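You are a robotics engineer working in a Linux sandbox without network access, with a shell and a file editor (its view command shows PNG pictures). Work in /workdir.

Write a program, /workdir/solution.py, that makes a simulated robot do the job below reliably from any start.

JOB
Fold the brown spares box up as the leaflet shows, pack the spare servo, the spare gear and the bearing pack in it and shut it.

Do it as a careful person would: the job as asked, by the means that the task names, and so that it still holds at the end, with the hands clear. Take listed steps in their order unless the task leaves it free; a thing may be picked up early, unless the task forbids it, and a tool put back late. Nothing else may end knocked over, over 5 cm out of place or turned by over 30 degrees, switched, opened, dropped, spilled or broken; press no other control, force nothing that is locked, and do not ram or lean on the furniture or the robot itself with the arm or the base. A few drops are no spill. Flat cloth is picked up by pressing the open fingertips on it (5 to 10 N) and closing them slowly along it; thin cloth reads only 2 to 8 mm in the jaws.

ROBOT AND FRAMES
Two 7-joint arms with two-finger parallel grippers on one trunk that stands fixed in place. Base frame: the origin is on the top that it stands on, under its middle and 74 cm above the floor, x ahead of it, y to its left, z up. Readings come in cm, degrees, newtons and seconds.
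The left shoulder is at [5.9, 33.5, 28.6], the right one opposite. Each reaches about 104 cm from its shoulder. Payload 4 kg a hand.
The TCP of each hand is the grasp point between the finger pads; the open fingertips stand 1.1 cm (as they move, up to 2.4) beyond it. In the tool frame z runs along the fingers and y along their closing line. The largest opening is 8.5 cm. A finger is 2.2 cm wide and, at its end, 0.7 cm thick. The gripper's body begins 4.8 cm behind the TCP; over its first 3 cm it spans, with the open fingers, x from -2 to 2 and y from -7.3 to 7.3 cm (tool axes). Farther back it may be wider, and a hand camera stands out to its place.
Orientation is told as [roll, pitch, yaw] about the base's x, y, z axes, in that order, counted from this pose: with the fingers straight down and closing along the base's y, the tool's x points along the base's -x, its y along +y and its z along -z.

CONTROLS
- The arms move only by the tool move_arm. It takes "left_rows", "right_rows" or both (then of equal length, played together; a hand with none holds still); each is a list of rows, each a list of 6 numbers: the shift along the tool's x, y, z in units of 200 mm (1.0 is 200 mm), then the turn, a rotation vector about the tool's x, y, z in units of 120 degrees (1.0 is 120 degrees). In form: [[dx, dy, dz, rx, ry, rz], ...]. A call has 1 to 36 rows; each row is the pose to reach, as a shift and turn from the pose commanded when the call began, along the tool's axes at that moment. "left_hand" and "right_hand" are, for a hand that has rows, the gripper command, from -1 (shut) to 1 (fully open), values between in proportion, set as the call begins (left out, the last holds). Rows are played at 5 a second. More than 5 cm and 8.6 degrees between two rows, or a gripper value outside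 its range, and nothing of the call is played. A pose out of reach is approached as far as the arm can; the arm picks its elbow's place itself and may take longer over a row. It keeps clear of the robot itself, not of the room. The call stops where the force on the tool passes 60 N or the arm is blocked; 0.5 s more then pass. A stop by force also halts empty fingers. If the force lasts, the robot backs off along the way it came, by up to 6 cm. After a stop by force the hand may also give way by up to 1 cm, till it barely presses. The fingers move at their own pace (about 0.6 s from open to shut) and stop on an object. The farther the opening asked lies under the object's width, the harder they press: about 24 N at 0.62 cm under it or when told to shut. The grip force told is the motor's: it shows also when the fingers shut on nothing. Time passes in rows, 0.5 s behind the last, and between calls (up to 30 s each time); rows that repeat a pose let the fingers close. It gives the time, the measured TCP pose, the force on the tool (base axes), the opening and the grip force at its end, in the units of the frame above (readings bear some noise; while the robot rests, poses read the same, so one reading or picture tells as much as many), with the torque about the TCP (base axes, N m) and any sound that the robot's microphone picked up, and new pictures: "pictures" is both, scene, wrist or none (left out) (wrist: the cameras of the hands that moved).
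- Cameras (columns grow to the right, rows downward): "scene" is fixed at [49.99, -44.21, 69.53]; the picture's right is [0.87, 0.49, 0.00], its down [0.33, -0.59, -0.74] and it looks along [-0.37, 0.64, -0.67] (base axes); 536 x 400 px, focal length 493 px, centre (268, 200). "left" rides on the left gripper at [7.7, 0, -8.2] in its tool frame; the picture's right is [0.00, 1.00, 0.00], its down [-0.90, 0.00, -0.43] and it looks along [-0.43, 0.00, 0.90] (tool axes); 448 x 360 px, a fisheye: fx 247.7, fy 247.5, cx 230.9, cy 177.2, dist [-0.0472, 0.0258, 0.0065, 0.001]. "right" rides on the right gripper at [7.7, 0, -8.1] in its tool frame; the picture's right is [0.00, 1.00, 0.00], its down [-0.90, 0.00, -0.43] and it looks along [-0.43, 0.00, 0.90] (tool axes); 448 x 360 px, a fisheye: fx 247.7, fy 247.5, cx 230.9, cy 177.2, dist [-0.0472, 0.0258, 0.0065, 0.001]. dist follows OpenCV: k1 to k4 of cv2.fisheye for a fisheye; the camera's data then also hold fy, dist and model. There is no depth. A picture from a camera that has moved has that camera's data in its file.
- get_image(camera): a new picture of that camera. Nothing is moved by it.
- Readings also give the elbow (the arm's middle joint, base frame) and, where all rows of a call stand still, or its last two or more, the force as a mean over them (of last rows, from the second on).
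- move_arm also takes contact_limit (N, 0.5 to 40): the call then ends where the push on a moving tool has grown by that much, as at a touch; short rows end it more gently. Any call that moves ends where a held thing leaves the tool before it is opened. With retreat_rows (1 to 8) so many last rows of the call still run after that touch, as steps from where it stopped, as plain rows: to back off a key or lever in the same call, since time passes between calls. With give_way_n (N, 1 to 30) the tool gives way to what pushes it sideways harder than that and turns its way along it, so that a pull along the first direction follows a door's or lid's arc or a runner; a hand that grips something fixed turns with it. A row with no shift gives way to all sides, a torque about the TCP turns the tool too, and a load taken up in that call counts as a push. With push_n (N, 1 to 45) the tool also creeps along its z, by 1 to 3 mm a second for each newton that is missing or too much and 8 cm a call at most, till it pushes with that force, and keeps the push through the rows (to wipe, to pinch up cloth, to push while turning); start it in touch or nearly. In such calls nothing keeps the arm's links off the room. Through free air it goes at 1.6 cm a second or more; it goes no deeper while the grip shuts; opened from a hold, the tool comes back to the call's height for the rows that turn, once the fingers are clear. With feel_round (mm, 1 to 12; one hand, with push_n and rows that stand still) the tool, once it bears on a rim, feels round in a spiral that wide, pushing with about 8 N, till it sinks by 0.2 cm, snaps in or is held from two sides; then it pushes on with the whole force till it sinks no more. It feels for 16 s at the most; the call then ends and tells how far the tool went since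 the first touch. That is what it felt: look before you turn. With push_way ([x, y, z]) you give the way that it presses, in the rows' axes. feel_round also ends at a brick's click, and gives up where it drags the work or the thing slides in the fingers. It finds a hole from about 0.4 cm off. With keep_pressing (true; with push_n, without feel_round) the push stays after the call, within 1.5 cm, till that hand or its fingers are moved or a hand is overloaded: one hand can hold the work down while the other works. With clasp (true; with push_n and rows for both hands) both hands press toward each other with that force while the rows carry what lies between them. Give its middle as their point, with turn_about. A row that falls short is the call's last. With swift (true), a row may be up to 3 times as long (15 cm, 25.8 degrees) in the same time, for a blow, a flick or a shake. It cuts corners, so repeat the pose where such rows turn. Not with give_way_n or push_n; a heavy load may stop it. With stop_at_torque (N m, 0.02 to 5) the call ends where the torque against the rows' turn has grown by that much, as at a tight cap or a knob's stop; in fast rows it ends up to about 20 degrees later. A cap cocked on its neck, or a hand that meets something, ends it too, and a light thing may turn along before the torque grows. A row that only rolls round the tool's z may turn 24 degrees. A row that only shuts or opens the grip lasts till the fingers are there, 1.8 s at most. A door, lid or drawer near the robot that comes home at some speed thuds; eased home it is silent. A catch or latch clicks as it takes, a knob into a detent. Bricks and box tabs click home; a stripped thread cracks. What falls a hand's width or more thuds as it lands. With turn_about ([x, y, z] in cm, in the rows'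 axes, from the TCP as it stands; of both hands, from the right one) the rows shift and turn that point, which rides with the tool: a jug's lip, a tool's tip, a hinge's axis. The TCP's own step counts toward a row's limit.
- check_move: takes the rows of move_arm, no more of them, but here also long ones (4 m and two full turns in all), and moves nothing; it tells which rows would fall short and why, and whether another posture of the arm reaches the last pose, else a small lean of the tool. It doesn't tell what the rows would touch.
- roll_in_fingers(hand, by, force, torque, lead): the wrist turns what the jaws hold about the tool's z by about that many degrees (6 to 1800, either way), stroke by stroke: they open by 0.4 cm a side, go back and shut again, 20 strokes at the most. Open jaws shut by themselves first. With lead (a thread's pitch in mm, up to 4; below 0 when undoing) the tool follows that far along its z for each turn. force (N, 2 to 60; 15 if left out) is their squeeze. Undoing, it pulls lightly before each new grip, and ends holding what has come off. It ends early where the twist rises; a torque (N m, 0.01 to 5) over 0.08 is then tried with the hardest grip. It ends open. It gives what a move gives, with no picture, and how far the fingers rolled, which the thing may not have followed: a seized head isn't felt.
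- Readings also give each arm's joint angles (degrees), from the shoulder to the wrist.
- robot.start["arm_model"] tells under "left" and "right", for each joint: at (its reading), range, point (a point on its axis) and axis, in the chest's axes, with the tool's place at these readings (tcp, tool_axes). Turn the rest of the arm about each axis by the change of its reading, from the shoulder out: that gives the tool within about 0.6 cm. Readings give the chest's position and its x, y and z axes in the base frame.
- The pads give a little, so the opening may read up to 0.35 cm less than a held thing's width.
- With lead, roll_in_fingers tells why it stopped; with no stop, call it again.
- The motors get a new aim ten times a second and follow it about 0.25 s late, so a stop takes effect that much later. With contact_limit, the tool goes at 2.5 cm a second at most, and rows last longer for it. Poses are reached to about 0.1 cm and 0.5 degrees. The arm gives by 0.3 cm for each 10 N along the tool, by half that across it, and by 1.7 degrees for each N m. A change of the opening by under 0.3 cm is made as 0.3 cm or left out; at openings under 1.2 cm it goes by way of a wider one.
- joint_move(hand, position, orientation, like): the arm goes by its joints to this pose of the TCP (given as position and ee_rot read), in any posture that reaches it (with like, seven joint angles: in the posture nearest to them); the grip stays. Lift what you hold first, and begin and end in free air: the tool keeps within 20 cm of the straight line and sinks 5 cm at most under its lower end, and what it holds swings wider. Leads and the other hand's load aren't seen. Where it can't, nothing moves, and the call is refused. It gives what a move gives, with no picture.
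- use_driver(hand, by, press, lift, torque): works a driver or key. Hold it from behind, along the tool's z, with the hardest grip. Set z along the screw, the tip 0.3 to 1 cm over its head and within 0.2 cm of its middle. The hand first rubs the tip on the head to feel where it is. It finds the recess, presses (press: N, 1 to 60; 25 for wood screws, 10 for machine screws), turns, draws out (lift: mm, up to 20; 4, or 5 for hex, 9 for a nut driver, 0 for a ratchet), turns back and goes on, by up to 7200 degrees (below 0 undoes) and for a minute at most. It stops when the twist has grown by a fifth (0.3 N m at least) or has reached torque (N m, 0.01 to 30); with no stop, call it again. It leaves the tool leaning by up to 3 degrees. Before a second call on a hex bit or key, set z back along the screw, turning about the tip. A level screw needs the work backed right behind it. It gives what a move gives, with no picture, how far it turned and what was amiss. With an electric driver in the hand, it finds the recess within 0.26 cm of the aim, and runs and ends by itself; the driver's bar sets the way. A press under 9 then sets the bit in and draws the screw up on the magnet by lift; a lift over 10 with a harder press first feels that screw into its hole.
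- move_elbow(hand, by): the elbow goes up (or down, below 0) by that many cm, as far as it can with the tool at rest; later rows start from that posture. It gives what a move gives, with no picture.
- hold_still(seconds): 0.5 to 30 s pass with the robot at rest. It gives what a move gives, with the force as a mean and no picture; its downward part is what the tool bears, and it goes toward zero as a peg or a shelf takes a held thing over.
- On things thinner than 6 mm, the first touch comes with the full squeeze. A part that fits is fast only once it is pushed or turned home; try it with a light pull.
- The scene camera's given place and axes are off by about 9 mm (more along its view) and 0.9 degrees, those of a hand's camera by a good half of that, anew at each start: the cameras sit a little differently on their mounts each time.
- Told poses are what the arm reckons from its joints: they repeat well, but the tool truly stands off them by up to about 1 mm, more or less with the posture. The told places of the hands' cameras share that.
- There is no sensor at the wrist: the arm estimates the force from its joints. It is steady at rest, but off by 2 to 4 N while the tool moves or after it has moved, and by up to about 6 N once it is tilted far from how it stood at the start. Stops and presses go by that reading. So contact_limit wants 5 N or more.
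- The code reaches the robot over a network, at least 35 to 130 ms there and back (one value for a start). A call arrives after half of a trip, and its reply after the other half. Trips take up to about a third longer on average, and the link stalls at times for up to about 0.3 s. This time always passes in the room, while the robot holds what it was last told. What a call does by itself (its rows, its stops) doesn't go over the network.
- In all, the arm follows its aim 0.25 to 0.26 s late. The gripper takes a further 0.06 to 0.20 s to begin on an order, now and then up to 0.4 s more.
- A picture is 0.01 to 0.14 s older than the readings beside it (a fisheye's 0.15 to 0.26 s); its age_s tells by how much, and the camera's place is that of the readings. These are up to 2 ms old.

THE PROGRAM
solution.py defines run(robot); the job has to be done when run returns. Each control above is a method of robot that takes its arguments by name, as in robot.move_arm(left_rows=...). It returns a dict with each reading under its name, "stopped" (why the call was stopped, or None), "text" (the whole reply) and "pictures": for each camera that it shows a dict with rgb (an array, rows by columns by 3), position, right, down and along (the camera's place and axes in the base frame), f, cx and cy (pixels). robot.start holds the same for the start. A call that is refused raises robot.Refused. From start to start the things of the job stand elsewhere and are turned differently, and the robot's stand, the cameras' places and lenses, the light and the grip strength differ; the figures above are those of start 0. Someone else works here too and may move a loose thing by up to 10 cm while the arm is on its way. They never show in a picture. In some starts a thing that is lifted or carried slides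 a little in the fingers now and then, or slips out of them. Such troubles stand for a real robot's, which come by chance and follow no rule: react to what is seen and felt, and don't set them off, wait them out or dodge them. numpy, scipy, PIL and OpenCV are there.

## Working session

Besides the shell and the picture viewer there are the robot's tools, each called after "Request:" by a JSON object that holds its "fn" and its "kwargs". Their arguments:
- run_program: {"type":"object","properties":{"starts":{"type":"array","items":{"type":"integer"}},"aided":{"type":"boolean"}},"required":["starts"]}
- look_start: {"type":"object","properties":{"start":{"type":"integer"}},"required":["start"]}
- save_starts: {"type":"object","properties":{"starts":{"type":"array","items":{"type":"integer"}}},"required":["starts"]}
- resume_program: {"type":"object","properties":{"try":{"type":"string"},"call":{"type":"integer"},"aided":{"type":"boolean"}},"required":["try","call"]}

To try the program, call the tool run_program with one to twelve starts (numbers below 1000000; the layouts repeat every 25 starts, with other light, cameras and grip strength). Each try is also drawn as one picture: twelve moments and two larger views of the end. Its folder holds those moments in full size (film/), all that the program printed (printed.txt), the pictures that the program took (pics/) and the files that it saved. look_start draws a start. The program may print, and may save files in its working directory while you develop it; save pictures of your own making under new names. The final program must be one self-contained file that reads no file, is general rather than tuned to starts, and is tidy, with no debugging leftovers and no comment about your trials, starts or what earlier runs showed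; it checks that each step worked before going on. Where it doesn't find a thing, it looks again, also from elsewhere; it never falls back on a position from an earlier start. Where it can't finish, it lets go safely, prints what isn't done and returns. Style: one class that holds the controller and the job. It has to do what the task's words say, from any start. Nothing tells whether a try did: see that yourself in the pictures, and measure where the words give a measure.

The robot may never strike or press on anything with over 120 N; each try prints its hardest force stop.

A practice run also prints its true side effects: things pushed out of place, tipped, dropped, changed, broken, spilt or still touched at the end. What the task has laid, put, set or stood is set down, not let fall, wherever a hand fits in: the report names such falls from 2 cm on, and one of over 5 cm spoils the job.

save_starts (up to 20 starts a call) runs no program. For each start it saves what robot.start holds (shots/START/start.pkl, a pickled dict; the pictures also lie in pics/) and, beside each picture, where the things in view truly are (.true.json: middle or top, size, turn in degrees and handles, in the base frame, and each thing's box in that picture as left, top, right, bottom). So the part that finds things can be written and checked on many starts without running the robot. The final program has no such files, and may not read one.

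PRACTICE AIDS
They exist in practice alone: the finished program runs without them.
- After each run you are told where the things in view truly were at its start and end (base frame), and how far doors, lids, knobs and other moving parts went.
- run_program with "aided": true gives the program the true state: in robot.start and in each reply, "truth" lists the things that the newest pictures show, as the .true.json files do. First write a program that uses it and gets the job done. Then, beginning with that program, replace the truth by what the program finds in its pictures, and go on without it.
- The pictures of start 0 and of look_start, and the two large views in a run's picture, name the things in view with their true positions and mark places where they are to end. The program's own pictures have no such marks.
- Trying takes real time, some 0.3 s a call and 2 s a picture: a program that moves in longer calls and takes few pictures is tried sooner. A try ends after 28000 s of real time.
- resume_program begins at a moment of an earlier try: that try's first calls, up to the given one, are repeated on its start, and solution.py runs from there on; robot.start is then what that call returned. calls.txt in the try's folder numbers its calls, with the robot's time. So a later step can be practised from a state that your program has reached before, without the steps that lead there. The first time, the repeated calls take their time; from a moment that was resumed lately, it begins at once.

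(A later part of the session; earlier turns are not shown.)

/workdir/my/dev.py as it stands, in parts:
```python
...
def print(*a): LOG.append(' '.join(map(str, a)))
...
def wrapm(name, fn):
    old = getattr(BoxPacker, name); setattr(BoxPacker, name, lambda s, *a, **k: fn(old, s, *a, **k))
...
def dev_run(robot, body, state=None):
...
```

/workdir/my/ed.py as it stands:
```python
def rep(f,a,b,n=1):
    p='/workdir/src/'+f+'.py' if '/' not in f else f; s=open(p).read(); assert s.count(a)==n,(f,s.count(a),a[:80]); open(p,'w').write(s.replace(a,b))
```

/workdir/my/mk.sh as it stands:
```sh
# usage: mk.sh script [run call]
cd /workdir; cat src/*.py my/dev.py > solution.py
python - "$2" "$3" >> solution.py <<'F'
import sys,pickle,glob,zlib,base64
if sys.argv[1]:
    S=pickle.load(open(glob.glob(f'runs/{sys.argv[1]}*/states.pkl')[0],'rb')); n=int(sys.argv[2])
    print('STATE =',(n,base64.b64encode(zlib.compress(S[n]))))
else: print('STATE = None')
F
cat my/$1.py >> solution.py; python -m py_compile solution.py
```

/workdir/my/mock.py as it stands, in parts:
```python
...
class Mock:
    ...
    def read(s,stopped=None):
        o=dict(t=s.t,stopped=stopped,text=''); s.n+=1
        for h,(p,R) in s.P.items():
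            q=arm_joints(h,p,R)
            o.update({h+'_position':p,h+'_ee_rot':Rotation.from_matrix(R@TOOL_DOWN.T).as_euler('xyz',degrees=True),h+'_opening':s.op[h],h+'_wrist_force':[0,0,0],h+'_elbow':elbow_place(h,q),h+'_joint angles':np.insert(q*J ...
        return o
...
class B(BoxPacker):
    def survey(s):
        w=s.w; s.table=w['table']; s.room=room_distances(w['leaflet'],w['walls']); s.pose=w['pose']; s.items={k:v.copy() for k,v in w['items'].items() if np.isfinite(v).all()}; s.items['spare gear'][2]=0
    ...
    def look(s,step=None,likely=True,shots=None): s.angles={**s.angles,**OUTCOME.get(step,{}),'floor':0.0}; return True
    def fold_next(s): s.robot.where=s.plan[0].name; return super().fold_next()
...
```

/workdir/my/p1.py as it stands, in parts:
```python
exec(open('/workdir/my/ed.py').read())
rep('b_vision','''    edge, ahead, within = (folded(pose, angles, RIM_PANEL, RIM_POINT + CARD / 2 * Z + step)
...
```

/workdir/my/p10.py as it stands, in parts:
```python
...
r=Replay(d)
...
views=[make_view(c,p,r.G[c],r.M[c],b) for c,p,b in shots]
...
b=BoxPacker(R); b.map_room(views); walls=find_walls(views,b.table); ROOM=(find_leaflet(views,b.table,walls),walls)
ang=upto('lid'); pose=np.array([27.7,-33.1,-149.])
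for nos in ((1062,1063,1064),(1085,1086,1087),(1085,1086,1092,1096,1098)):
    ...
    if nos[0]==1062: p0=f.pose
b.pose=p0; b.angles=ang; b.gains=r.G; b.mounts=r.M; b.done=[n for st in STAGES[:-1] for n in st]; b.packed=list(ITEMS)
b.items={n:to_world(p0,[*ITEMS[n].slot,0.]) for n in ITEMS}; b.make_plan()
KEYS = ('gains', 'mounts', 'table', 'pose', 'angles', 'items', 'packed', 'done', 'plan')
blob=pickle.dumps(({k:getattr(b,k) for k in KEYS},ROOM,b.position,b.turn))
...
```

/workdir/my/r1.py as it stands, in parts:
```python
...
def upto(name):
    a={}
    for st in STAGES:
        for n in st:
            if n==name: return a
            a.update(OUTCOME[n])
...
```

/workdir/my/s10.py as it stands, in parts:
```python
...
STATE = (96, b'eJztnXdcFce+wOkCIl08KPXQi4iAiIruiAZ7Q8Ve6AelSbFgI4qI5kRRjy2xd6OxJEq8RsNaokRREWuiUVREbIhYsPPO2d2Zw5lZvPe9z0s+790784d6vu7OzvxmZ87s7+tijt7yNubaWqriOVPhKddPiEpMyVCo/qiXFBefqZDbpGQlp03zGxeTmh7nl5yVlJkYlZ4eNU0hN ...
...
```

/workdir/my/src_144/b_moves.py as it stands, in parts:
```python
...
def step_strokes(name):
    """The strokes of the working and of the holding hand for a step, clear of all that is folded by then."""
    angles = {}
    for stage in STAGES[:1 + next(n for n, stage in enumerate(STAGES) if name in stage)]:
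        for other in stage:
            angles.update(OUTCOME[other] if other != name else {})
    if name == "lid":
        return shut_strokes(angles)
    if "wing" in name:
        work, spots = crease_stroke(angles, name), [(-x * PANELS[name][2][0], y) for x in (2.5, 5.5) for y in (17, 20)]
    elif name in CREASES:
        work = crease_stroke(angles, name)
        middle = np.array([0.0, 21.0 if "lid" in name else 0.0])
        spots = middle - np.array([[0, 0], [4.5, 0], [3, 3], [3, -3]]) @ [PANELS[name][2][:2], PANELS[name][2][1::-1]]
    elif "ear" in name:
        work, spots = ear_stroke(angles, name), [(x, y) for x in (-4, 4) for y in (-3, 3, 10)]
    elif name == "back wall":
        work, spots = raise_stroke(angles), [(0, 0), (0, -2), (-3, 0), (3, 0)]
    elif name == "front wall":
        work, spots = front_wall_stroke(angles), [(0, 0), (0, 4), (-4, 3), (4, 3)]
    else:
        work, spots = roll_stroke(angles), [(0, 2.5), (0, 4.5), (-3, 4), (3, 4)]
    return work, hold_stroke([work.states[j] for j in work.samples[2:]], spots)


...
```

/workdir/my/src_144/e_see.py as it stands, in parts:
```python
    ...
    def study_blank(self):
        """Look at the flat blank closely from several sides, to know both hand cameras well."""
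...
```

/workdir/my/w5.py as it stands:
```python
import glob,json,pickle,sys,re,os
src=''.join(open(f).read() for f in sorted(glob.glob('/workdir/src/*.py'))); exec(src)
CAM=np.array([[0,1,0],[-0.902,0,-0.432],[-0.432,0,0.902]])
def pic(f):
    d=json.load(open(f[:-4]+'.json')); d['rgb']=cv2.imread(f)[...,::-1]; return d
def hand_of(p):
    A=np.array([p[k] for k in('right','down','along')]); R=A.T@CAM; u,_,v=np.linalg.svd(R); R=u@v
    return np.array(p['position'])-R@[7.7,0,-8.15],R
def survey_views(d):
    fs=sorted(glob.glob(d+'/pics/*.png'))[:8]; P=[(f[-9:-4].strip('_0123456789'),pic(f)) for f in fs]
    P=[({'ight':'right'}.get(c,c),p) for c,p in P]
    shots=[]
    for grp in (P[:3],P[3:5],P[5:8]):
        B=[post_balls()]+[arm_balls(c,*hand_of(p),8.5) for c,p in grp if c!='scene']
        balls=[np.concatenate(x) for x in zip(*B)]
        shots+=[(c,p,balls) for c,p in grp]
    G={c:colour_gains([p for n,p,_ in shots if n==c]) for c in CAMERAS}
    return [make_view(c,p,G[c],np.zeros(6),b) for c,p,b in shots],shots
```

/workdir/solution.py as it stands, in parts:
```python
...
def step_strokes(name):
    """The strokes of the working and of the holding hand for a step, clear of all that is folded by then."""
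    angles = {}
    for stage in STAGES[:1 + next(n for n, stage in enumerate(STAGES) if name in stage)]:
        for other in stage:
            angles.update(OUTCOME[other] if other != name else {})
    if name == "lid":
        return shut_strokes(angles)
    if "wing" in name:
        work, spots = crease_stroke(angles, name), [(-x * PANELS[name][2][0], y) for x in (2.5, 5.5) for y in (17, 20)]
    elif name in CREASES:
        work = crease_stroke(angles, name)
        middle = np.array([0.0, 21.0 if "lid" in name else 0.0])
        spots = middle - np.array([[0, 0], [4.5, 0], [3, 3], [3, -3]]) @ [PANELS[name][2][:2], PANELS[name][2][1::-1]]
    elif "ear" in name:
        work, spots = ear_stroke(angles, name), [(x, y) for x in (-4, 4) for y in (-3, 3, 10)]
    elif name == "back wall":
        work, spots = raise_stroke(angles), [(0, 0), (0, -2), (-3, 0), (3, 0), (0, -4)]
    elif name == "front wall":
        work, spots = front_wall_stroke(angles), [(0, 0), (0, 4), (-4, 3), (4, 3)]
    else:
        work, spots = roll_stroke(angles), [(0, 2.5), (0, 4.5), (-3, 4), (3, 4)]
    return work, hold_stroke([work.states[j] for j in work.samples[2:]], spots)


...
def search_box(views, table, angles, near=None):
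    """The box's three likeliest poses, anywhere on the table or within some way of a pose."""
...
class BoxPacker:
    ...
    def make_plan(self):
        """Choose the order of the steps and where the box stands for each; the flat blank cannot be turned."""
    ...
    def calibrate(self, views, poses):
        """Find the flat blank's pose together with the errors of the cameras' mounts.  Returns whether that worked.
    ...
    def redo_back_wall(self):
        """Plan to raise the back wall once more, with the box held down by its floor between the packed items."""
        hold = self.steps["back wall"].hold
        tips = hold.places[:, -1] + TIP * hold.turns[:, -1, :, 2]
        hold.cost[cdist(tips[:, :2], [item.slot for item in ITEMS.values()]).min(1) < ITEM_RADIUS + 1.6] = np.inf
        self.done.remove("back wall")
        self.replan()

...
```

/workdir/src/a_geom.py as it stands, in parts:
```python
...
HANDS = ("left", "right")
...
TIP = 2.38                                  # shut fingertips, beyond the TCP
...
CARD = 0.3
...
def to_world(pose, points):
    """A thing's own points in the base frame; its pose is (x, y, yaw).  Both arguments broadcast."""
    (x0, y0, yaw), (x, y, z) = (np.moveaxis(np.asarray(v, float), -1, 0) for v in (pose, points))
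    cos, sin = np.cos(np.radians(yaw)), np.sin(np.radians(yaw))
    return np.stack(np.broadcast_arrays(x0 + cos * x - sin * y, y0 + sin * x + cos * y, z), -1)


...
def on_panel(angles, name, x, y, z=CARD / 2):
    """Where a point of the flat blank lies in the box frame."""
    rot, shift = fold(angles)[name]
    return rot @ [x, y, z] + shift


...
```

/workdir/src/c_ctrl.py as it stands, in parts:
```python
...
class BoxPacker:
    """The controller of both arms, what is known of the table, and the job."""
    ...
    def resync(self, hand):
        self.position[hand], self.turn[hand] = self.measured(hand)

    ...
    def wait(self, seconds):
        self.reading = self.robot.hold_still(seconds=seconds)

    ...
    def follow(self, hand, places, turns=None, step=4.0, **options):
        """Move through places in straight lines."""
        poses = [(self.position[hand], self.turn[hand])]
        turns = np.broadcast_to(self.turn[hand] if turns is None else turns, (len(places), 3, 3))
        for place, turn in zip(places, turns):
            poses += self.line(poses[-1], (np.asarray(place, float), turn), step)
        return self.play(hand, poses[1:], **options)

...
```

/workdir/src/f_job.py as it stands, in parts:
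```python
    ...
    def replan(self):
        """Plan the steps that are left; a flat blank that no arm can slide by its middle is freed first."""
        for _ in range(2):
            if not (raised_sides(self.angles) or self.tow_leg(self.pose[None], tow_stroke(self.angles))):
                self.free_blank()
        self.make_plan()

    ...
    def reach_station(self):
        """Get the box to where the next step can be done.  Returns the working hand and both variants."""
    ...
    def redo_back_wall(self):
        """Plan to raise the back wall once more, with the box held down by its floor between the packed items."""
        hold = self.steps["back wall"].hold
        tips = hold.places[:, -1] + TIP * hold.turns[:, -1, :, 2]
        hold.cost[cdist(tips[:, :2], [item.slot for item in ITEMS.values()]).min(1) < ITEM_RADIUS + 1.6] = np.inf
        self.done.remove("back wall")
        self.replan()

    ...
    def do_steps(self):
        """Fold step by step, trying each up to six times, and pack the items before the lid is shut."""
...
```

```bash
cd /workdir && python - <<'E'
exec(open('/workdir/my/ed.py').read())
rep('b_moves', "[(0, 0), (0, -2), (-3, 0), (3, 0), (0, -4)]", "[(0, 0), (0, -2), (-3, 0), (3, 0)]")
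rep('f_job', "ITEM_RADIUS + 1.6] = np.inf", "ITEM_RADIUS + 1.0] = np.inf")
E
cat src/*.py > solution.py; (time python my/p10.py) 2>&1 | tail -6; cat my/dev.py; sed -n '1020,1034p' runs/145_start612023/calls.txt | cut -c1-150; sed -n '80,90p' runs/145_start91202/calls.txt | cut -c1-150
```

```text
(1085, 1086, 1092, 1096, 1098) [  24.   -26.1 -138.9] fl 0 bw 14 lid -1 found 183 miss 57 e 0.65 dx 0.12 0.13 like 398 sound False
2 22 [('back wall', array([  18.1,  -18.6, -139.6]), np.float64(5.8)), ('lid', array([  24.1,  -26.1, -139.6]), np.float64(5.8))]

real	0m42.677s
user	0m42.932s
sys	0m1.789s


# ---- dev only
import pickle, time, base64, zlib, traceback
np.set_printoptions(suppress=True, linewidth=200, precision=1)
USE_TRUTH = False
REC = []; LOG = []; _print = print
def print(*a): LOG.append(' '.join(map(str, a)))
def gapinfo(o):
    B = []
    for h in HANDS:
        R = Rotation.from_euler('xyz', o[h + '_ee_rot'], degrees=True).as_matrix() @ TOOL_DOWN; p = np.array(o[h + '_position'])
        B.append((arm_balls(h, p, R, o[h + '_opening'], np.array(o[h + '_elbow'])), arm_balls(h, p, R, o[h + '_opening'])))
    g = cdist(B[0][0][0], B[1][0][0]) - B[0][0][1][:, None] - B[1][0][1]; i, j = np.unravel_index(np.argmin(g), g.shape)
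    return f'gap {g.min():.1f} balls {i} {j} model {ball_gap(B[0][1], B[1][1]):.1f} j3 {o["left_joint angles"][2]} {o["right_joint angles"][2]}'
class Spy:
    def __init__(s, robot):
        s._r = robot; s.start = robot.start; s.Refused = robot.Refused; s.n = 0; s.T = {}; s.fresh = set(); s.note(robot.start)
    def note(s, o):
        for t in o.get('truth', []): s.T[t['name']] = t; s.fresh.add(t['name'])
    def __getattr__(s, k):
        f = getattr(s._r, k)
        def g(**a):
            s.n += 1; o = f(**a); s.note(o); t = o.get('text', '')
            for l in t.split('\n'):
                if 'heard' in l: print('   ', s.n, l[:100])
                if 'out of reach' in l and k != 'move_elbow': print('   ', s.n, 'SHORT', l[:200])
            st = o.get('stopped')
            if 'other arm' in t and k != 'check_move': print('    NOTE', gapinfo(o))
            if st and 'as was asked' not in st: print('   ', s.n, 'STOP', st[:150])
            return o
        return g
    def box(s):
        t = s.T.get('brown spares box')
        if t is None: return None, {}
        return np.array([*t['centre'][:2], t['yaw']]), {n[17:]: t['now'] for n, t in s.T.items() if 'now' in t and n in s.fresh and n.startswith('brown')}
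def short(n): return ''.join(x[0] for x in n.split()) if ' ' in n else n
def wrapm(name, fn):
    old = getattr(BoxPacker, name); setattr(BoxPacker, name, lambda s, *a, **k: fn(old, s, *a, **k))
def _shoot(old, s, *a, **k):
    if not getattr(s, 'closing', 0): s.robot.fresh = set()
    out = old(s, *a, **k); s.shots = out
    if len(out) == 3: s.first = out
    return out
wrapm('shoot', _shoot)
def _look(old, s, step=None, likely=True, shots=None):
    prior = (s.pose.copy(), dict(s.angles)); names = ENOUGH.get(step, ()); n0 = s.robot.n
    if shots: s.first = shots; print('  NOTE close', [c for c, _, _ in shots])
    try: stayed = old(s, step, likely, shots)
    finally:
        p, A = s.robot.box()
        REC.append(dict(shots=[(c, {**q, 'rgb': cv2.imencode('.jpg', q['rgb'], [1, 97])[1]}, b) for c, q, b in s.first], prior=prior, step=step, truth=(p, A), gains=s.gains, mounts=dict(s.mounts), table=s.table,
                        items={n: s.robot.T.get(n) for n in ITEMS}, n=s.robot.n, close=bool(shots)))
    if not likely: print('  NOTE unlikely')
    if s.has_moved(prior[0], s.pose): print('  NOTE box moved', s.robot.n, prior[0], s.pose)
    if s.robot.n > n0 + 4: print('  NOTE look took', s.robot.n - n0, 'calls')
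    if p is not None:
        d = wrap(s.pose - p)
        if step or np.abs(d) @ [1, 1, .2] > 0.5:
            print('  look', s.robot.n, p, 'err', d.round(2).tolist(), s.robot.T['brown spares box']['tilt'] or '', {short(k): (round(float(s.angles.get(k, 0))), round(v)) for k, v in A.items() if k in names or abs(v - s.angles.get(k, 0)) > 9})
    elif step: print('  look', s.robot.n, s.pose, {short(k): round(float(s.angles.get(k, 0))) for k in names})
    return stayed
wrapm('look', _look)
def _cal(old, s, views, poses):
    ok = old(s, views, poses); p, _ = s.robot.box()
    if not ok or p is not None and np.abs(wrap(s.pose - p)) @ [1, 1, .2] > 0.6: print('  calibrate', ok, s.pose, p)
    return ok
wrapm('calibrate', _cal)
def _plan(old, s):
    t = time.time(); old(s); o = ''; last = None
    for p in s.plan:
        if last is None or (p.pose != last).any(): o += f' | {p.pose.round()}'
        last = p.pose; o += f" {short(p.name)}:{p.cost:.0f}"
    print('plan', s.pose.round(), f'{time.time() - t:.0f}s', o)
wrapm('make_plan', _plan)
def _tow(old, s, goal):
    a = s.pose; old(s, goal); print('  tow', s.robot.n, a.round(), '->', s.pose, 'goal', goal.pose.round())
wrapm('tow', _tow)
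def _carry(old, s, name, *a):
    p = s.items[name]; r = old(s, name, *a); t = s.robot.T.get(name)
    print('  carry', s.robot.n, name, p.round(), '->', s.items[name], r, t and (t['centre'], t['tilt'])); return r
wrapm('carry', _carry)
KEYS = ('gains', 'mounts', 'table', 'pose', 'angles', 'items', 'packed', 'done', 'plan')
STATES = {}
def keep(s):
    STATES[s.robot.n + getattr(s, 'n0', 0)] = pickle.dumps(({k: getattr(s, k) for k in KEYS}, ROOM, s.position, s.turn))
def _fold(old, s):
    keep(s); print(f'== {s.robot.n + getattr(s, "n0", 0)} {s.plan[0].name} t={s.reading["t"]:.0f}'); r = old(s)
    if not r[1]: print('  FAILED', r[0])
    return r
def _engage(old, s):
    hand, i, k = old(s); st = s.steps[s.plan[0].name]; f = lambda v: ' '.join(f'{x:.1f}' for x in v)
    print('  by', hand, 'x', f(st.work.turns[i, 0][:, 0]), 'z', f(st.work.turns[i, 0][:, 2]), 'hold', f(st.hold.places[k, -1]), 'z', f(st.hold.turns[k, 0][:, 2])); return hand, i, k
wrapm('engage', _engage)
wrapm('fold_next', _fold)
def _pack(old, s, name):
    keep(s); print(f'== {s.robot.n + getattr(s, "n0", 0)} pack {name}'); return old(s, name)
wrapm('pack', _pack)
def _over(old, s, hand, seconds):
    old(s, hand, seconds)
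    if VERBOSE: print('  top', hand, s.force(hand))
wrapm('overbend', _over)
VERBOSE = False
ROOM = None; _rd = room_distances
def room_distances(*a):
    global ROOM
    ROOM = a; return _rd(*a)
def dev_run(robot, body, state=None):
    global ROOM
    b = BoxPacker(Spy(robot)); t0 = time.time()
    if state:
        b.n0, blob = state; d, ROOM, b.position, b.turn = pickle.loads(zlib.decompress(base64.b64decode(blob))); b.__dict__.update(d); b.room = _rd(*ROOM)
    try: body(b); print('FINISHED'); _print('FINISHED')
    except Exception as e:
        print('UNFINISHED', repr(e), b.robot.n, [f'{f.name}:{f.lineno}' for f in traceback.extract_tb(e.__traceback__) if f.name[0] not in '<_'][2:]); _print(LOG[-1][:300])
    finally:
        print(f't={b.reading["t"]:.0f} calls={b.robot.n} real={time.time() - t0:.0f}')
        open('log.txt', 'w').write('\n'.join(LOG) + '\n'); pickle.dump(REC, open('rec.pkl', 'wb')); pickle.dump(STATES, open('states.pkl', 'wb'))
def rd(s, h, tag='', cams=()):
    u = spin(Z, s.pose[2]); p, R = s.measured(h); s.robot.fresh = set()
    for c in cams: s.robot.get_image(camera=c)
    q, A = s.robot.box(); o = ''
    if cams:
        o = f"box {to_local(s.pose, [*q[:2], 0])[:2].round(1).tolist()} " + str({short(k): round(v) for k, v in A.items() if abs(v - s.seen.get(k, -9)) > 1.5 and (k in s.seen or abs(v) > 2)}).replace("'", '')
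        s.seen.update({k: v for k, v in A.items() if abs(v - s.seen.get(k, -9)) > 1.5})
    print(tag, 'tip', to_local(s.pose, p + TIP * R[:, 2]).round(2).tolist(), 'lag', ((s.position[h] - p) @ u).round(2).tolist(), 'F', s.force(h) @ u, o)
BoxPacker.seen = {}
def _feel(old, s, hand, place, outward, force):
    r = old(s, hand, place, outward, force); p = s.measured(hand)[0]
    e = float((p - place) @ outward + EDGE_GAP)
    print('  edge', r, round(e, 2), 'lag', round(float((p - s.position[hand]) @ outward), 2), 'z', round(float((p - place)[2]), 2), 'F', round(float(s.force(hand) @ outward), 1), round(float(s.force(hand)[2]), 1), 'NOTE' if abs(e) > 0.7 or not r else ''); return r
wrapm('feel_edge', _feel)
def _hold(old, s, hand, place, way, force):
    r = old(s, hand, place, way, force); u = spin(Z, s.pose[2]); o = ''
    if HOLDLOG:
        s.robot.get_image(camera='scene'); q, _ = s.robot.box()
        if q is not None: o = f'box {to_local(s.pose, [*q[:2], 0])[:2].round(2).tolist()} {wrap(q[2] - s.pose[2]):.1f}'
    print('  hold', 'NOTE none' if r is None else (r @ u)[:2].round(2).tolist(), s.force(hand) @ u, o); return r
wrapm('take_hold', _hold)
HOLDLOG = False
def _nudge(old, s, name):
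    p = s.items[name]; r = old(s, name); t = s.robot.T.get(name)
    print('  NOTE nudge', s.robot.n, name, p.round(), '->', s.items[name], r, t and (t['centre'], t['tilt'])); return r
wrapm('nudge', _nudge)
def _seek(old, s, name):
    print('  NOTE seek', s.robot.n, name); old(s, name)
wrapm('seek_item', _seek)
def _roll(old, s, hand, places):
    s.peak = 0; r = old(s, hand, places); print('  roll', r, 'peak', round(s.peak), 'NOTE' if s.peak > 25 or not r else ''); return r
wrapm('roll_over', _roll)
def _play(old, s, hand, *a, **k):
    r = old(s, hand, *a, **k); s.peak = max(getattr(s, 'peak', 0), s.force(hand)[2]); return r
wrapm('play', _play)
def _settle(old, s, hand, position, turn):
    e = s.posture_error(hand); t = s.reading['t']; q = s.reading[hand + '_joint angles']; r = old(s, hand, position, turn)
    if e > 110 and s.room is not None: print('  NOTE unwind', s.robot.n, hand, q, r)
    elif s.room is not None: print('  posture', s.robot.n, hand, round(e), 'bend', q[5], r or 'NOTE refused', f"{s.reading['t'] - t:.1f}s", round(s.posture_error(hand)))
    return r
wrapm('take_posture', _settle)
def _hover(old, s, name, *a):
    p = s.items[name]; r = old(s, name, *a)
    if not r: print('  NOTE hover', s.robot.n, name, p, s.items[name])
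    return r
wrapm('hover', _hover)
def _close(old, s, name):
    s.closing = 1; r = old(s, name); s.closing = 0; return r
wrapm('close_shots', _close)
def _up(old, s):
    n = s.robot.n; old(s); print('  stand up', n, s.robot.n, 'peak', round(s.peak_any))
wrapm('stand_up', lambda old, s: (setattr(s, 'peak_any', 0), _up(old, s)))
def _play2(old, s, hand, *a, **k):
    r = old(s, hand, *a, **k); s.peak_any = max(getattr(s, 'peak_any', 0), np.linalg.norm(s.force(hand))); return r
wrapm('play', _play2)
1020 1779.9 s move_arm
1021 1782.0 s joint_move
1022 1782.8 s move_arm
1023 1783.7 s move_elbow
1024 1784.6 s move_arm
1025 1785.5 s move_elbow
1026 1788.7 s move_arm
1027 1789.5 s move_arm
1028 1790.6 s hold_still
1029 1790.8 s get_image
1030 1790.9 s get_image
1031 1791.1 s get_image
1032 1792.5 s move_arm
1033 1795.1 s move_arm
1034 1797.3 s move_arm
80 145.0 s move_arm
81 145.9 s move_arm
82 147.0 s hold_still
83 147.0 s get_image
84 147.1 s get_image
85 147.1 s get_image
86 177.9 s move_arm
87 181.7 s move_arm
```

```bash
cd /workdir && cat > my/jf.py <<'E'
def _free(old, s):
    a = s.pose.copy(); old(s); print('  NOTE free', s.robot.n, a, '->', s.pose)
wrapm('free_blank', _free)
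def body(s):
    s.survey(); print('pose', s.pose); s.replan(); s.reach_station(); s.study_blank()
    for _ in range(3):
        name, worked = s.fold_next()
        if worked: s.done.append(s.plan.pop(0).name)
def run(robot): dev_run(robot, body, STATE)
E
sh my/mk.sh jf; ls runs/145_start612023/pics/*.png | sed 's/.*\///' | head -40 | tr '\n' ' '; cat my/r1.py | tail -12
```

```text
000_left.png 000_right.png 000_scene.png 005_left.png 006_right.png 012_left.png 013_right.png 014_scene.png 023_left.png 044_left.png 045_right.png 046_scene.png 052_left.png 053_right.png 054_scene.png 063_left.png 064_right.png 065_scene.png 074_left.png 081_left.png 087_left.png 097_right.png 1014_left.png 1015_right.png 1016_scene.png 1018_left.png 1019_right.png 101_right.png 1020_scene.png 1028_left.png 1045_left.png 1046_right.png 1047_scene.png 1049_left.png 1050_right.png 1051_scene.png 1062_left.png 1063_right.png 1064_scene.png 107_right.png             if n==name: return a
            a.update(OUTCOME[n])
def desc(views,f): return f"{f.pose} fl {f.angles.get('floor',0):.0f} bw {f.angles.get('back wall',0):.0f} lid {f.angles.get('lid',0):.0f} found {sum(f.found.values())} miss {sum(f.missing.values())} e {f.error:.2f} dx {f.doubt['x']:.2f} {f.doubt['y']:.2f} like {likeness(views,f.pose,f.angles):.0f} sound {is_sound(f)}"
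def draw(views,*states):
    ims=[]
    for v in views:
        im=v.rgb[...,::-1].copy()
        for (pose,ang),col in zip(states,((0,0,255),(255,255,0),(0,255,0))):
            for q in project(v,folded(pose,ang,RIM_PANEL,RIM_POINT)).astype(int):
                if abs(q).max()<1000: cv2.circle(im,tuple(map(int,q)),1,col,-1)
        ims.append(cv2.resize(im,(448,360)))
    return np.hstack(ims)
```

Request:
{"fn": "resume_program", "kwargs": {"try": "145_start91202", "call": 87, "aided": true}}

```text
start 91202: the program ran to its end; ended at 538 s after 211 calls; force stops 0; side effects: none; picture: runs/146_start91202/film.png
truly, at the start (base frame, cm): brown spares box middle [16.3, 16.1, 0.2], turned 176.0 degrees; spare servo middle [15.5, 42.8, 1.0], turned -163.0 degrees; brown spares box inside top [16.2, 15.9, 0.3], turned 176.0 degrees; spare gear middle [7.9, 56.5, 1.0], turned -140.0 degrees; bearing pack middle [16.5, -24.0, 1.1], turned -45.0 degrees; box leaflet middle [43.7, 15.3, 13.3], turned -103.0 degrees; brown spares box left back ear middle [27.6, 5.3, 0.2], turned to 0.0 degrees (shut 90.0, open 0.0); brown spares box left lid wing middle [26.0, -4.5, 0.2], turned to 0.0 degrees (shut 90.0, open 0.0); brown spares box left side middle [28.3, 15.3, 0.2], turned to 0.0 degrees (shut 90.0, open 0.0); brown spares box back wall middle [15.6, 6.0, 0.2], turned to -0.0 degrees (shut 90.0, open 0.0); brown spares box lid middle [15.0, -3.5, 0.2], turned to 0.0 degrees (shut 90.0, open 0.0); brown spares box left front ear middle [28.9, 25.5, 0.2], turned to -0.0 degrees (shut 90.0, open 0.0); brown spares box lid flap middle [14.4, -12.6, 0.2], turned to 0.0 degrees (shut 90.0, open 0.0); brown spares box front wall middle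 [16.9, 26.1, 0.2], turned to -0.0 degrees (shut 90.0, open 0.0); brown spares box wall top middle [17.1, 28.8, 0.2], turned to -0.0 degrees (shut 90.0, open 0.0); brown spares box right lid wing middle [4.0, -3.1, 0.2], turned to 0.0 degrees (shut 90.0, open 0.0)
truly, at the end (base frame, cm): brown spares box middle [30.8, -26.7, 0.2], turned 174.0 degrees; brown spares box inside top [30.8, -26.8, 0.3], turned 174.0 degrees; spare gear middle [7.9, 56.5, 1.0], turned -140.0 degrees; brown spares box left front ear middle [38.6, -20.3, 3.0], turned to 94.9 degrees (shut 90.0, open 0.0); brown spares box left back ear middle [40.0, -37.6, 2.5], turned to -6.7 degrees (shut 90.0, open 0.0); brown spares box back wall middle [29.8, -36.7, 0.2], turned to 0.1 degrees (shut 90.0, open 0.0); brown spares box left side middle [40.7, -27.7, 2.6], turned to 81.1 degrees (shut 90.0, open 0.0); brown spares box lid middle [28.8, -46.2, 0.2], turned to 0.0 degrees (shut 90.0, open 0.0); brown spares box left lid wing middle [39.8, -47.6, 0.2], turned to 0.2 degrees (shut 90.0, open 0.0); brown spares box front wall middle [31.8, -16.6, 0.2], turned to -0.5 degrees (shut 90.0, open 0.0); brown spares box right back ear middle [19.8, -35.6, 2.5], turned to -0.9 degrees (shut 90.0, open 0.0); brown spares box wall top middle [32.1, -13.9, 0.2], turned to 1.3 degrees (shut 90.0, open 0.0); brown spares box inner wall middle [32.3, -11.2, 0.2], turned to 0.9 degrees (shut 90.0, open 0.0); brown spares box right side middle [20.8, -25.7, 2.6], turned to 81.7 degrees (shut 90.0, open 0.0); brown spares box right lid wing middle [17.8, -45.4, 0.2], turned to 0.1 degrees (shut 90.0, open 0.0); brown spares box lid flap middle [27.9, -55.2, 0.2], turned to -0.0 degrees (shut 90.0, open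 0.0)
truly, parts that move: brown spares box left back ear turns from 90 (shut) to 0 (open) degrees: 0 at the start, -18 to 0.3 on the way, -6.7 at the end; brown spares box left lid wing turns from 90 (shut) to 0 (open) degrees: 0 at the start, 0 to 0.2 on the way, 0.2 at the end; brown spares box left side turns from 90 (shut) to 0 (open) degrees: 0 at the start, 0 to 142.5 on the way, 81.1 at the end; brown spares box back wall turns from 90 (shut) to 0 (open) degrees: -0 at the start, -0 to 0.2 on the way, 0.1 at the end; brown spares box lid turns from 90 (shut) to 0 (open) degrees: 0 at the start, -0.1 to 0.7 on the way, 0 at the end; brown spares box left front ear turns from 90 (shut) to 0 (open) degrees: -0 at the start, -18 to 159.2 on the way, 94.9 at the end; brown spares box lid flap turns from 90 (shut) to 0 (open) degrees: 0 at the start, 0 to 0 on the way, -0 at the end; brown spares box front wall turns from 90 (shut) to 0 (open) degrees: -0 at the start, -0.5 to 0.3 on the way, -0.5 at the end
FINISHED
```

```bash
cd /workdir && cat runs/146_start91202/log.txt; cat >> my/p10.py <<'E'
E
python - <<'E'
s=open('/workdir/my/p10.py').read()
s=s.replace("ang=upto('lid')","""v=r.views(63,64,65); p=search_box(v,b.table,{}); b.mounts=r.M; print(b.calibrate(v,p),b.pose)
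v=r.views(74,81,87,97,101,107,*[k for k in r.fs if 107<k<112]); print(b.calibrate(v,[b.pose]),b.pose,r.M)
ang=upto('lid')""")
s=s.replace("b.pose=p0; b.angles=ang;","b.pose=p0; b.angles={**ang,'back wall':14.};")
s=s.replace("b.make_plan()\n","b.angles['back wall']=39.; b.make_plan(); b.angles['back wall']=14.\n")
open('/workdir/my/p10.py','w').write(s)
E
cat src/*.py > solution.py; python my/p10.py 2>&1 | tail -12
```

```text
    1 SHORT left hand out of reach, approached as far as the arm can: row 2 (row 2: the arm would meet the other arm; short by 1.9 cm and 0.0 degrees)
    NOTE gap 8.6 balls 14 34 model 8.6 j3 7.7 19.7
  NOTE seek 11 bearing pack
pose [ 10.8 -22.5 172.6]
  NOTE box moved 30 [ 13.8 -17.3 172.6] [ 13.  -18.7 173.2]
  NOTE free 30 [ 10.8 -22.5 172.6] -> [ 13.  -18.7 173.2]
plan [ 13. -19. 173.] 18s  | [ 31. -26. 173.] ls:5 rs:5 lfe:1 rfe:1 lbe:6 | [ 25. -22. 218.] rbe:9 iw:7 fw:3 wt:8 lf:3 bw:3 rlw:6 | [ 22. -16. 218.] llw:4 | [ 31. -19. 218.] lid:6
  tow 49 [ 13. -19. 173.] -> [ 25.3 -24.6 172.3] goal [ 31. -26. 173.]
  look 55 [ 25.2 -24.8 173. ] err [0.46, 0.1, 0.61]  {}
  look 65 [ 30.7 -26.4 174. ] err [0.5, 0.05, 0.71]  {}
  tow 65 [ 25. -25. 172.] -> [ 31.2 -26.4 174.7] goal [ 31. -26. 173.]
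== 102 left side t=342
  posture 108 left 30 bend -3.7 True 2.2s 1
  by right x -1.0 0.0 0.0 z 0.0 0.0 -1.0 hold 4.0 -4.0 2.9 z -0.4 0.4 -0.8
  hold [-0.05, 0.16] [  5.4 -12.6  37.4] 
  edge True 0.1 lag 0.93 z 0.08 F 12.9 -1.1 
  NOTE close ['left', 'right', 'scene']
  look 142 [ 30.7 -26.6 174. ] err [0.08, 0.11, 0.12]  {'ls': (85, 85)}
== 142 right side t=417
  by left x -1.0 0.0 0.0 z 0.0 0.2 -1.0 hold -3.0 4.4 3.0 z -0.0 -0.6 -0.8
  hold [0.03, 0.03] [-0.2  1.3 36.8] 
  edge True -0.01 lag 1.15 z -0.04 F 11.2 6.6 
  NOTE close ['left', 'right', 'scene']
  look 183 [ 30.9 -26.6 174. ] err [0.1, 0.11, 0.07]  {'rs': (79, 82)}
== 183 left front ear t=488
  by left x -0.7 0.7 0.0 z 0.0 0.0 -1.0 hold -4.0 10.8 3.0 z -0.0 -0.3 -0.9
  hold [-0.01, -0.01] [ 5.  -2.1 38.7] 
  NOTE close ['left', 'right', 'scene']
  look 211 [ 30.8 -26.7 174. ] err [0.32, 0.17, 1.47]  {'lfe': (102, 95)}
FINISHED
t=538 calls=211 real=238
False [0. 0. 0.]
False [0. 0. 0.] {'left': array([ 0.3, -0.2, -0.6,  0.3, -0.2, -0.4]), 'right': array([-0.2,  0.2, -0.7,  0.3, -0.5, -0.5]), 'scene': array([-1.5, -0. ,  0.1, -0.9, -0. ,  0. ])}
(1062, 1063, 1064) [  22.6  -24.6 -139.6] fl 0 bw 15 lid 2 found 181 miss 0 e 0.84 dx 0.05 0.05 like 513 sound True
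(1085, 1086, 1087) [  23.6  -25.8 -139.5] fl 0 bw 116 lid 90 found 68 miss 39 e 0.44 dx 0.16 0.20 like 329 sound False
(1085, 1086, 1092, 1096, 1098) [  24.   -26.1 -138.9] fl 0 bw 14 lid -1 found 183 miss 57 e 0.65 dx 0.12 0.13 like 398 sound False
2 22 [('back wall', array([  18.1,  -18.6, -139.6]), np.float64(5.8)), ('lid', array([  24.1,  -26.1, -139.6]), np.float64(5.8))]
```

```bash
cd /workdir && cat > my/jr.py <<'E'
def _redo(old, s):
    print('  NOTE redo', s.robot.n, s.angles['back wall'], s.angles['lid']); old(s)
wrapm('redo_back_wall', _redo)
def body(s):
    for h in HANDS: s.resync(h)
    s.look(); print(s.pose, s.angles['back wall'], s.items); s.do_steps()
def run(robot): dev_run(robot, body, STATE)
E
sh my/mk.sh jr 145_start612023 1031
```

```text
(no output)
```

Request:
{"fn": "resume_program", "kwargs": {"try": "145_start612023", "call": 1031, "aided": true}}

```text
start 612023: the program ran to its end; ended at 1843 s after 29 calls; force stops 0; side effects: spare bearings was dropped, not set down; bearing pack was let fall 6 cm into its place; picture: runs/147_start612023/film.png
truly, at the start (base frame, cm): brown spares box middle [10.7, 16.8, 0.2], turned -165.0 degrees; spare servo middle [17.4, 42.6, 1.0], turned 40.0 degrees; brown spares box inside top [10.8, 16.7, 0.3], turned -165.0 degrees; spare gear middle [15.3, 54.2, 1.0], turned 120.0 degrees; bearing pack middle [25.0, -17.1, 1.1], turned 173.0 degrees; box leaflet middle [41.9, 5.5, 13.3], turned -88.0 degrees; brown spares box left lid wing middle [26.7, 0.6, 0.2], turned to 0.0 degrees (shut 90.0, open 0.0); brown spares box left back ear middle [25.0, 10.4, 0.2], turned to 0.0 degrees (shut 90.0, open 0.0); brown spares box lid middle [15.9, -2.1, 0.2], turned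 to 0.0 degrees (shut 90.0, open 0.0); brown spares box lid flap middle [18.4, -10.9, 0.2], turned to 0.0 degrees (shut 90.0, open 0.0); brown spares box left side middle [22.4, 20.0, 0.2], turned to 0.0 degrees (shut 90.0, open 0.0); brown spares box back wall middle [13.4, 7.1, 0.2], turned to -0.0 degrees (shut 90.0, open 0.0); brown spares box right lid wing middle [5.4, -5.3, 0.2], turned to 0.0 degrees (shut 90.0, open 0.0); brown spares box left front ear middle [19.6, 29.9, 0.2], turned to -0.0 degrees (shut 90.0, open 0.0); brown spares box right back ear middle [1.8, 4.0, 0.2], turned to 0.0 degrees (shut 90.0, open 0.0)
truly, at the end (base frame, cm): brown spares box middle [21.2, -24.8, 0.2], turned -146.0 degrees; spare servo middle [28.1, 45.1, 1.0], turned 68.0 degrees; brown spares box inside top [21.2, -24.9, 0.3], turned -146.0 degrees; spare gear middle [24.6, -26.0, 1.3], turned 13.0 degrees; bearing pack middle [17.2, -26.0, 1.4], turned 159.0 degrees; brown spares box lid middle [32.1, -41.0, 0.2], turned to -0.0 degrees (shut 90.0, open 0.0); brown spares box lid flap middle [37.2, -48.6, 0.2], turned to 0.3 degrees (shut 90.0, open 0.0); brown spares box left lid wing middle [41.5, -35.1, 0.2], turned to 0.2 degrees (shut 90.0, open 0.0); brown spares box left back ear middle [31.3, -26.8, 2.8], turned to 88.8 degrees (shut 90.0, open 0.0); brown spares box back wall middle [26.8, -33.1, 0.2], turned to 0.0 degrees (shut 90.0, open 0.0); brown spares box left front ear middle [23.6, -10.8, 2.5], turned to 1.0 degrees (shut 90.0, open 0.0); brown spares box right back ear middle [19.2, -34.9, 2.9], turned to 90.5 degrees (shut 90.0, open 0.0); brown spares box right lid wing middle [23.2, -47.5, 0.2], turned to 0.7 degrees (shut 90.0, open 0.0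); box leaflet middle [41.9, 5.5, 13.3], turned -88.0 degrees; brown spares box inner wall middle [12.5, -11.9, 0.2], turned to -0.0 degrees (shut 90.0, open 0.0); brown spares box wall top middle [14.0, -14.1, 0.2], turned to 0.2 degrees (shut 90.0, open 0.0)
truly, parts that move: brown spares box left lid wing turns from 90 (shut) to 0 (open) degrees: 0 at the start, 0 to 0.2 on the way, 0.2 at the end; brown spares box left back ear turns from 90 (shut) to 0 (open) degrees: 0 at the start, -14.1 to 155 on the way, 88.8 at the end; brown spares box lid turns from 90 (shut) to 0 (open) degrees: 0 at the start, -0.2 to 0.8 on the way, -0 at the end; brown spares box lid flap turns from 90 (shut) to 0 (open) degrees: 0 at the start, 0 to 0.3 on the way, 0.3 at the end; brown spares box left side turns from 90 (shut) to 0 (open) degrees: 0 at the start, 0 to 141.3 on the way, 84.3 at the end; brown spares box back wall turns from 90 (shut) to 0 (open) degrees: -0 at the start, -1.8 to 10.7 on the way, 0 at the end; brown spares box right lid wing turns from 90 (shut) to 0 (open) degrees: 0 at the start, 0 to 0.7 on the way, 0.7 at the end; brown spares box left front ear turns from 90 (shut) to 0 (open) degrees: -0 at the start, -14.2 to 5.2 on the way, 1 at the end
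UNFINISHED Unfinished('the box was lost from sight') 29 ['look:1859']
```

```bash
cd /workdir && cat > my/jr.py <<'E'
def _redo(old, s):
    print('  NOTE redo', s.robot.n, s.angles['back wall'], s.angles['lid']); old(s)
wrapm('redo_back_wall', _redo)
def lower(s, hand, places):
    tips = [[0, 33, 20], [0, 18, 20], *(on_panel({'back wall': a}, 'lid', 0., 21., CARD) + 0.5 * Z for a in (42, 35, 28, 21, 14, 7, 1))]
    P = to_world(s.pose, np.array(tips, float)) - TIP * s.turn[hand][:, 2]
    s.follow(hand, P[:2]); s.follow(hand, P[2:], step=1.0); s.wait(25.); s.follow(hand, P[::-1]); return True
def _pack2(old, s, name):
    old(s, name)
    if len(s.packed) == 3:
        s.redo_back_wall(); s.raise_back_wall = lambda *a: lower(s, *a)
        print('lowering', s.fold_next(), s.angles['back wall']); del s.raise_back_wall
        s.done.append(s.plan.pop(0).name)
wrapm('pack', _pack2)
def run(robot): dev_run(robot, BoxPacker.do_job, STATE)
E
sh my/mk.sh jr
```

```text
(no output)
```

Request:
{"fn": "run_program", "kwargs": {"starts": [23,3,14], "aided": true}}

```text
start 23: the program ran to its end; ended at 2125 s after 1192 calls; force stops 0; side effects: none; picture: runs/148_start23/film.png
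truly, at the start (base frame, cm): brown spares box middle [10.7, 16.8, 0.2], turned -165.0 degrees; spare servo middle [17.4, 42.6, 1.0], turned 40.0 degrees; brown spares box inside top [10.8, 16.7, 0.3], turned -165.0 degrees; spare gear middle [15.3, 54.2, 1.0], turned 120.0 degrees; bearing pack middle [25.0, -17.1, 1.1], turned 173.0 degrees; box leaflet middle [41.9, 5.5, 13.3], turned -88.0 degrees; brown spares box left lid wing middle [26.7, 0.6, 0.2], turned to 0.0 degrees (shut 90.0, open 0.0); brown spares box left back ear middle [25.0, 10.4, 0.2], turned to 0.0 degrees (shut 90.0, open 0.0); brown spares box lid middle [15.9, -2.1, 0.2], turned to 0.0 degrees (shut 90.0, open 0.0); brown spares box lid flap middle [18.4, -10.9, 0.2], turned to 0.0 degrees (shut 90.0, open 0.0); brown spares box left side middle [22.4, 20.0, 0.2], turned to 0.0 degrees (shut 90.0, open 0.0); brown spares box back wall middle [13.4, 7.1, 0.2], turned to -0.0 degrees (shut 90.0, open 0.0); brown spares box right lid wing middle [5.4, -5.3, 0.2], turned to 0.0 degrees (shut 90.0, open 0.0); brown spares box left front ear middle [19.6, 29.9, 0.2], turned to -0.0 degrees (shut 90.0, open 0.0); brown spares box right back ear middle [1.8, 4.0, 0.2], turned to 0.0 degrees (shut 90.0, open 0.0)
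truly, at the end (base frame, cm): brown spares box inside top [24.5, -24.7, 0.3], turned -134.0 degrees; box leaflet middle [41.9, 5.5, 13.3], turned -88.0 degrees
truly, parts that move: brown spares box left lid wing turns from 90 (shut) to 0 (open) degrees: 0 at the start, 0 to 156.5 on the way, 92.9 at the end; brown spares box left back ear turns from 90 (shut) to 0 (open) degrees: 0 at the start, -14.5 to 154.4 on the way, 89.4 at the end; brown spares box lid turns from 90 (shut) to 0 (open) degrees: 0 at the start, -0.5 to 94.9 on the way, 94.9 at the end; brown spares box lid flap turns from 90 (shut) to 0 (open) degrees: 0 at the start, 0 to 96.9 on the way, 83.9 at the end; brown spares box left side turns from 90 (shut) to 0 (open) degrees: 0 at the start, 0 to 141.5 on the way, 89.7 at the end; brown spares box back wall turns from 90 (shut) to 0 (open) degrees: -0 at the start, -0.4 to 90.5 on the way, 87.5 at the end; brown spares box right lid wing turns from 90 (shut) to 0 (open) degrees: 0 at the start, 0 to 156.9 on the way, 93.1 at the end; brown spares box left front ear turns from 90 (shut) to 0 (open) degrees: -0 at the start, -14.6 to 156.4 on the way, 89.6 at the end
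FINISHED

start 3: the program ran to its end; ended at 1942 s after 1119 calls; force stops 0; side effects: none; picture: runs/148_start3/film.png
truly, at the start (base frame, cm): brown spares box middle [16.5, 6.3, 0.2], turned -8.0 degrees; spare servo middle [6.4, -21.7, 1.0], turned -10.0 degrees; brown spares box inside top [16.6, 6.5, 0.3], turned -8.0 degrees; spare gear middle [18.0, -19.4, 1.0], turned -59.0 degrees; bearing pack middle [18.7, 55.1, 1.1], turned -132.0 degrees; brown spares box right front ear middle [27.0, -5.5, 0.2], turned to -0.0 degrees (shut 90.0, open 0.0); brown spares box right side middle [28.5, 4.6, 0.2], turned to 0.0 degrees (shut 90.0, open 0.0); brown spares box right lid wing middle [30.2, 24.5, 0.2], turned to 0.0 degrees (shut 90.0, open 0.0); brown spares box lid flap middle [20.5, 34.7, 0.2], turned to 0.0 degrees (shut 90.0, open 0.0); brown spares box right back ear middle [29.8, 14.5, 0.2], turned to 0.0 degrees (shut 90.0, open 0.0); brown spares box front wall middle [15.1, -3.7, 0.2], turned to -0.0 degrees (shut 90.0, open 0.0); brown spares box wall top middle [14.7, -6.4, 0.2], turned to -0.0 degrees (shut 90.0, open 0.0); brown spares box lid middle [19.3, 25.7, 0.2], turned to 0.0 degrees (shut 90.0, open 0.0); brown spares box inner wall middle [14.4, -9.1, 0.2], turned to 0.0 degrees (shut 90.0, open 0.0); brown spares box back wall middle [17.9, 16.3, 0.2], turned to -0.0 degrees (shut 90.0, open 0.0)
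truly, at the end (base frame, cm): brown spares box inside top [23.0, 35.5, 0.3], turned -7.0 degrees; box leaflet middle [-17.8, 31.1, 13.3], turned 91.0 degrees
truly, parts that move: brown spares box right front ear turns from 90 (shut) to 0 (open) degrees: -0 at the start, -13.1 to 159.4 on the way, 89.6 at the end; brown spares box right side turns from 90 (shut) to 0 (open) degrees: 0 at the start, 0 to 140.8 on the way, 89.8 at the end; brown spares box right lid wing turns from 90 (shut) to 0 (open) degrees: 0 at the start, 0 to 159.6 on the way, 94.7 at the end; brown spares box lid flap turns from 90 (shut) to 0 (open) degrees: 0 at the start, 0 to 95.5 on the way, 84.1 at the end; brown spares box right back ear turns from 90 (shut) to 0 (open) degrees: 0 at the start, -13.1 to 157.3 on the way, 89.4 at the end; brown spares box front wall turns from 90 (shut) to 0 (open) degrees: -0 at the start, -0 to 91 on the way, 89.5 at the end; brown spares box wall top turns from 90 (shut) to 0 (open) degrees: -0 at the start, -2 to 89.7 on the way, 85.1 at the end; brown spares box lid turns from 90 (shut) to 0 (open) degrees: 0 at the start, -0.2 to 94.7 on the way, 94.7 at the end
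FINISHED

start 14: the program ran to its end; ended at 1739 s after 987 calls; force stops 0; side effects: none; picture: runs/148_start14/film.png
truly, at the start (base frame, cm): brown spares box middle [26.5, 35.7, 0.2], turned 123.0 degrees; spare servo middle [47.8, 50.7, 1.0], turned 21.0 degrees; brown spares box inside top [26.4, 35.6, 0.3], turned 123.0 degrees; spare gear middle [25.0, 57.5, 1.0], turned -45.0 degrees; bearing pack middle [3.2, -9.8, 1.1], turned 153.0 degrees; box leaflet middle [31.5, 2.3, 13.3], turned -155.0 degrees; brown spares box inner wall middle [39.6, 44.1, 0.2], turned to 0.0 degrees (shut 90.0, open 0.0); brown spares box wall top middle [37.3, 42.6, 0.2], turned to -0.0 degrees (shut 90.0, open 0.0); brown spares box front wall middle [35.0, 41.1, 0.2], turned to -0.0 degrees (shut 90.0, open 0.0); brown spares box right front ear middle [28.7, 51.4, 0.2], turned to -0.0 degrees (shut 90.0, open 0.0); brown spares box left side middle [33.0, 25.6, 0.2], turned to 0.0 degrees (shut 90.0, open 0.0); brown spares box left front ear middle [41.7, 31.1, 0.2], turned to -0.0 degrees (shut 90.0, open 0.0); brown spares box left back ear middle [24.6, 20.2, 0.2], turned to 0.0 degrees (shut 90.0, open 0.0); brown spares box right side middle [20.0, 45.9, 0.2], turned to 0.0 degrees (shut 90.0, open 0.0); brown spares box left lid wing middle [15.7, 15.7, 0.2], turned to 0.0 degrees (shut 90.0, open 0.0); brown spares box back wall middle [18.1, 30.3, 0.2], turned to -0.0 degrees (shut 90.0, open 0.0)
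truly, at the end (base frame, cm): brown spares box middle [37.3, 34.7, 0.2], turned -13.0 degrees; brown spares box inside top [37.3, 34.8, 0.3], turned -13.0 degrees; box leaflet middle [31.5, 2.3, 13.3], turned -155.0 degrees
truly, parts that move: brown spares box inner wall turns from 90 (shut) to 0 (open) degrees: 0 at the start, 0 to 125 on the way, 95.3 at the end; brown spares box wall top turns from 90 (shut) to 0 (open) degrees: -0 at the start, -0.1 to 90.3 on the way, 85.2 at the end; brown spares box front wall turns from 90 (shut) to 0 (open) degrees: -0 at the start, -0 to 91.5 on the way, 89.5 at the end; brown spares box right front ear turns from 90 (shut) to 0 (open) degrees: -0 at the start, -11.2 to 153.6 on the way, 89.6 at the end; brown spares box left side turns from 90 (shut) to 0 (open) degrees: 0 at the start, 0 to 140.1 on the way, 89.6 at the end; brown spares box left front ear turns from 90 (shut) to 0 (open) degrees: -0 at the start, -11.7 to 158.6 on the way, 89.6 at the end; brown spares box left back ear turns from 90 (shut) to 0 (open) degrees: 0 at the start, -11.7 to 154.3 on the way, 89.4 at the end; brown spares box right side turns from 90 (shut) to 0 (open) degrees: 0 at the start, 0 to 139.9 on the way, 89.8 at the end
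FINISHED
```

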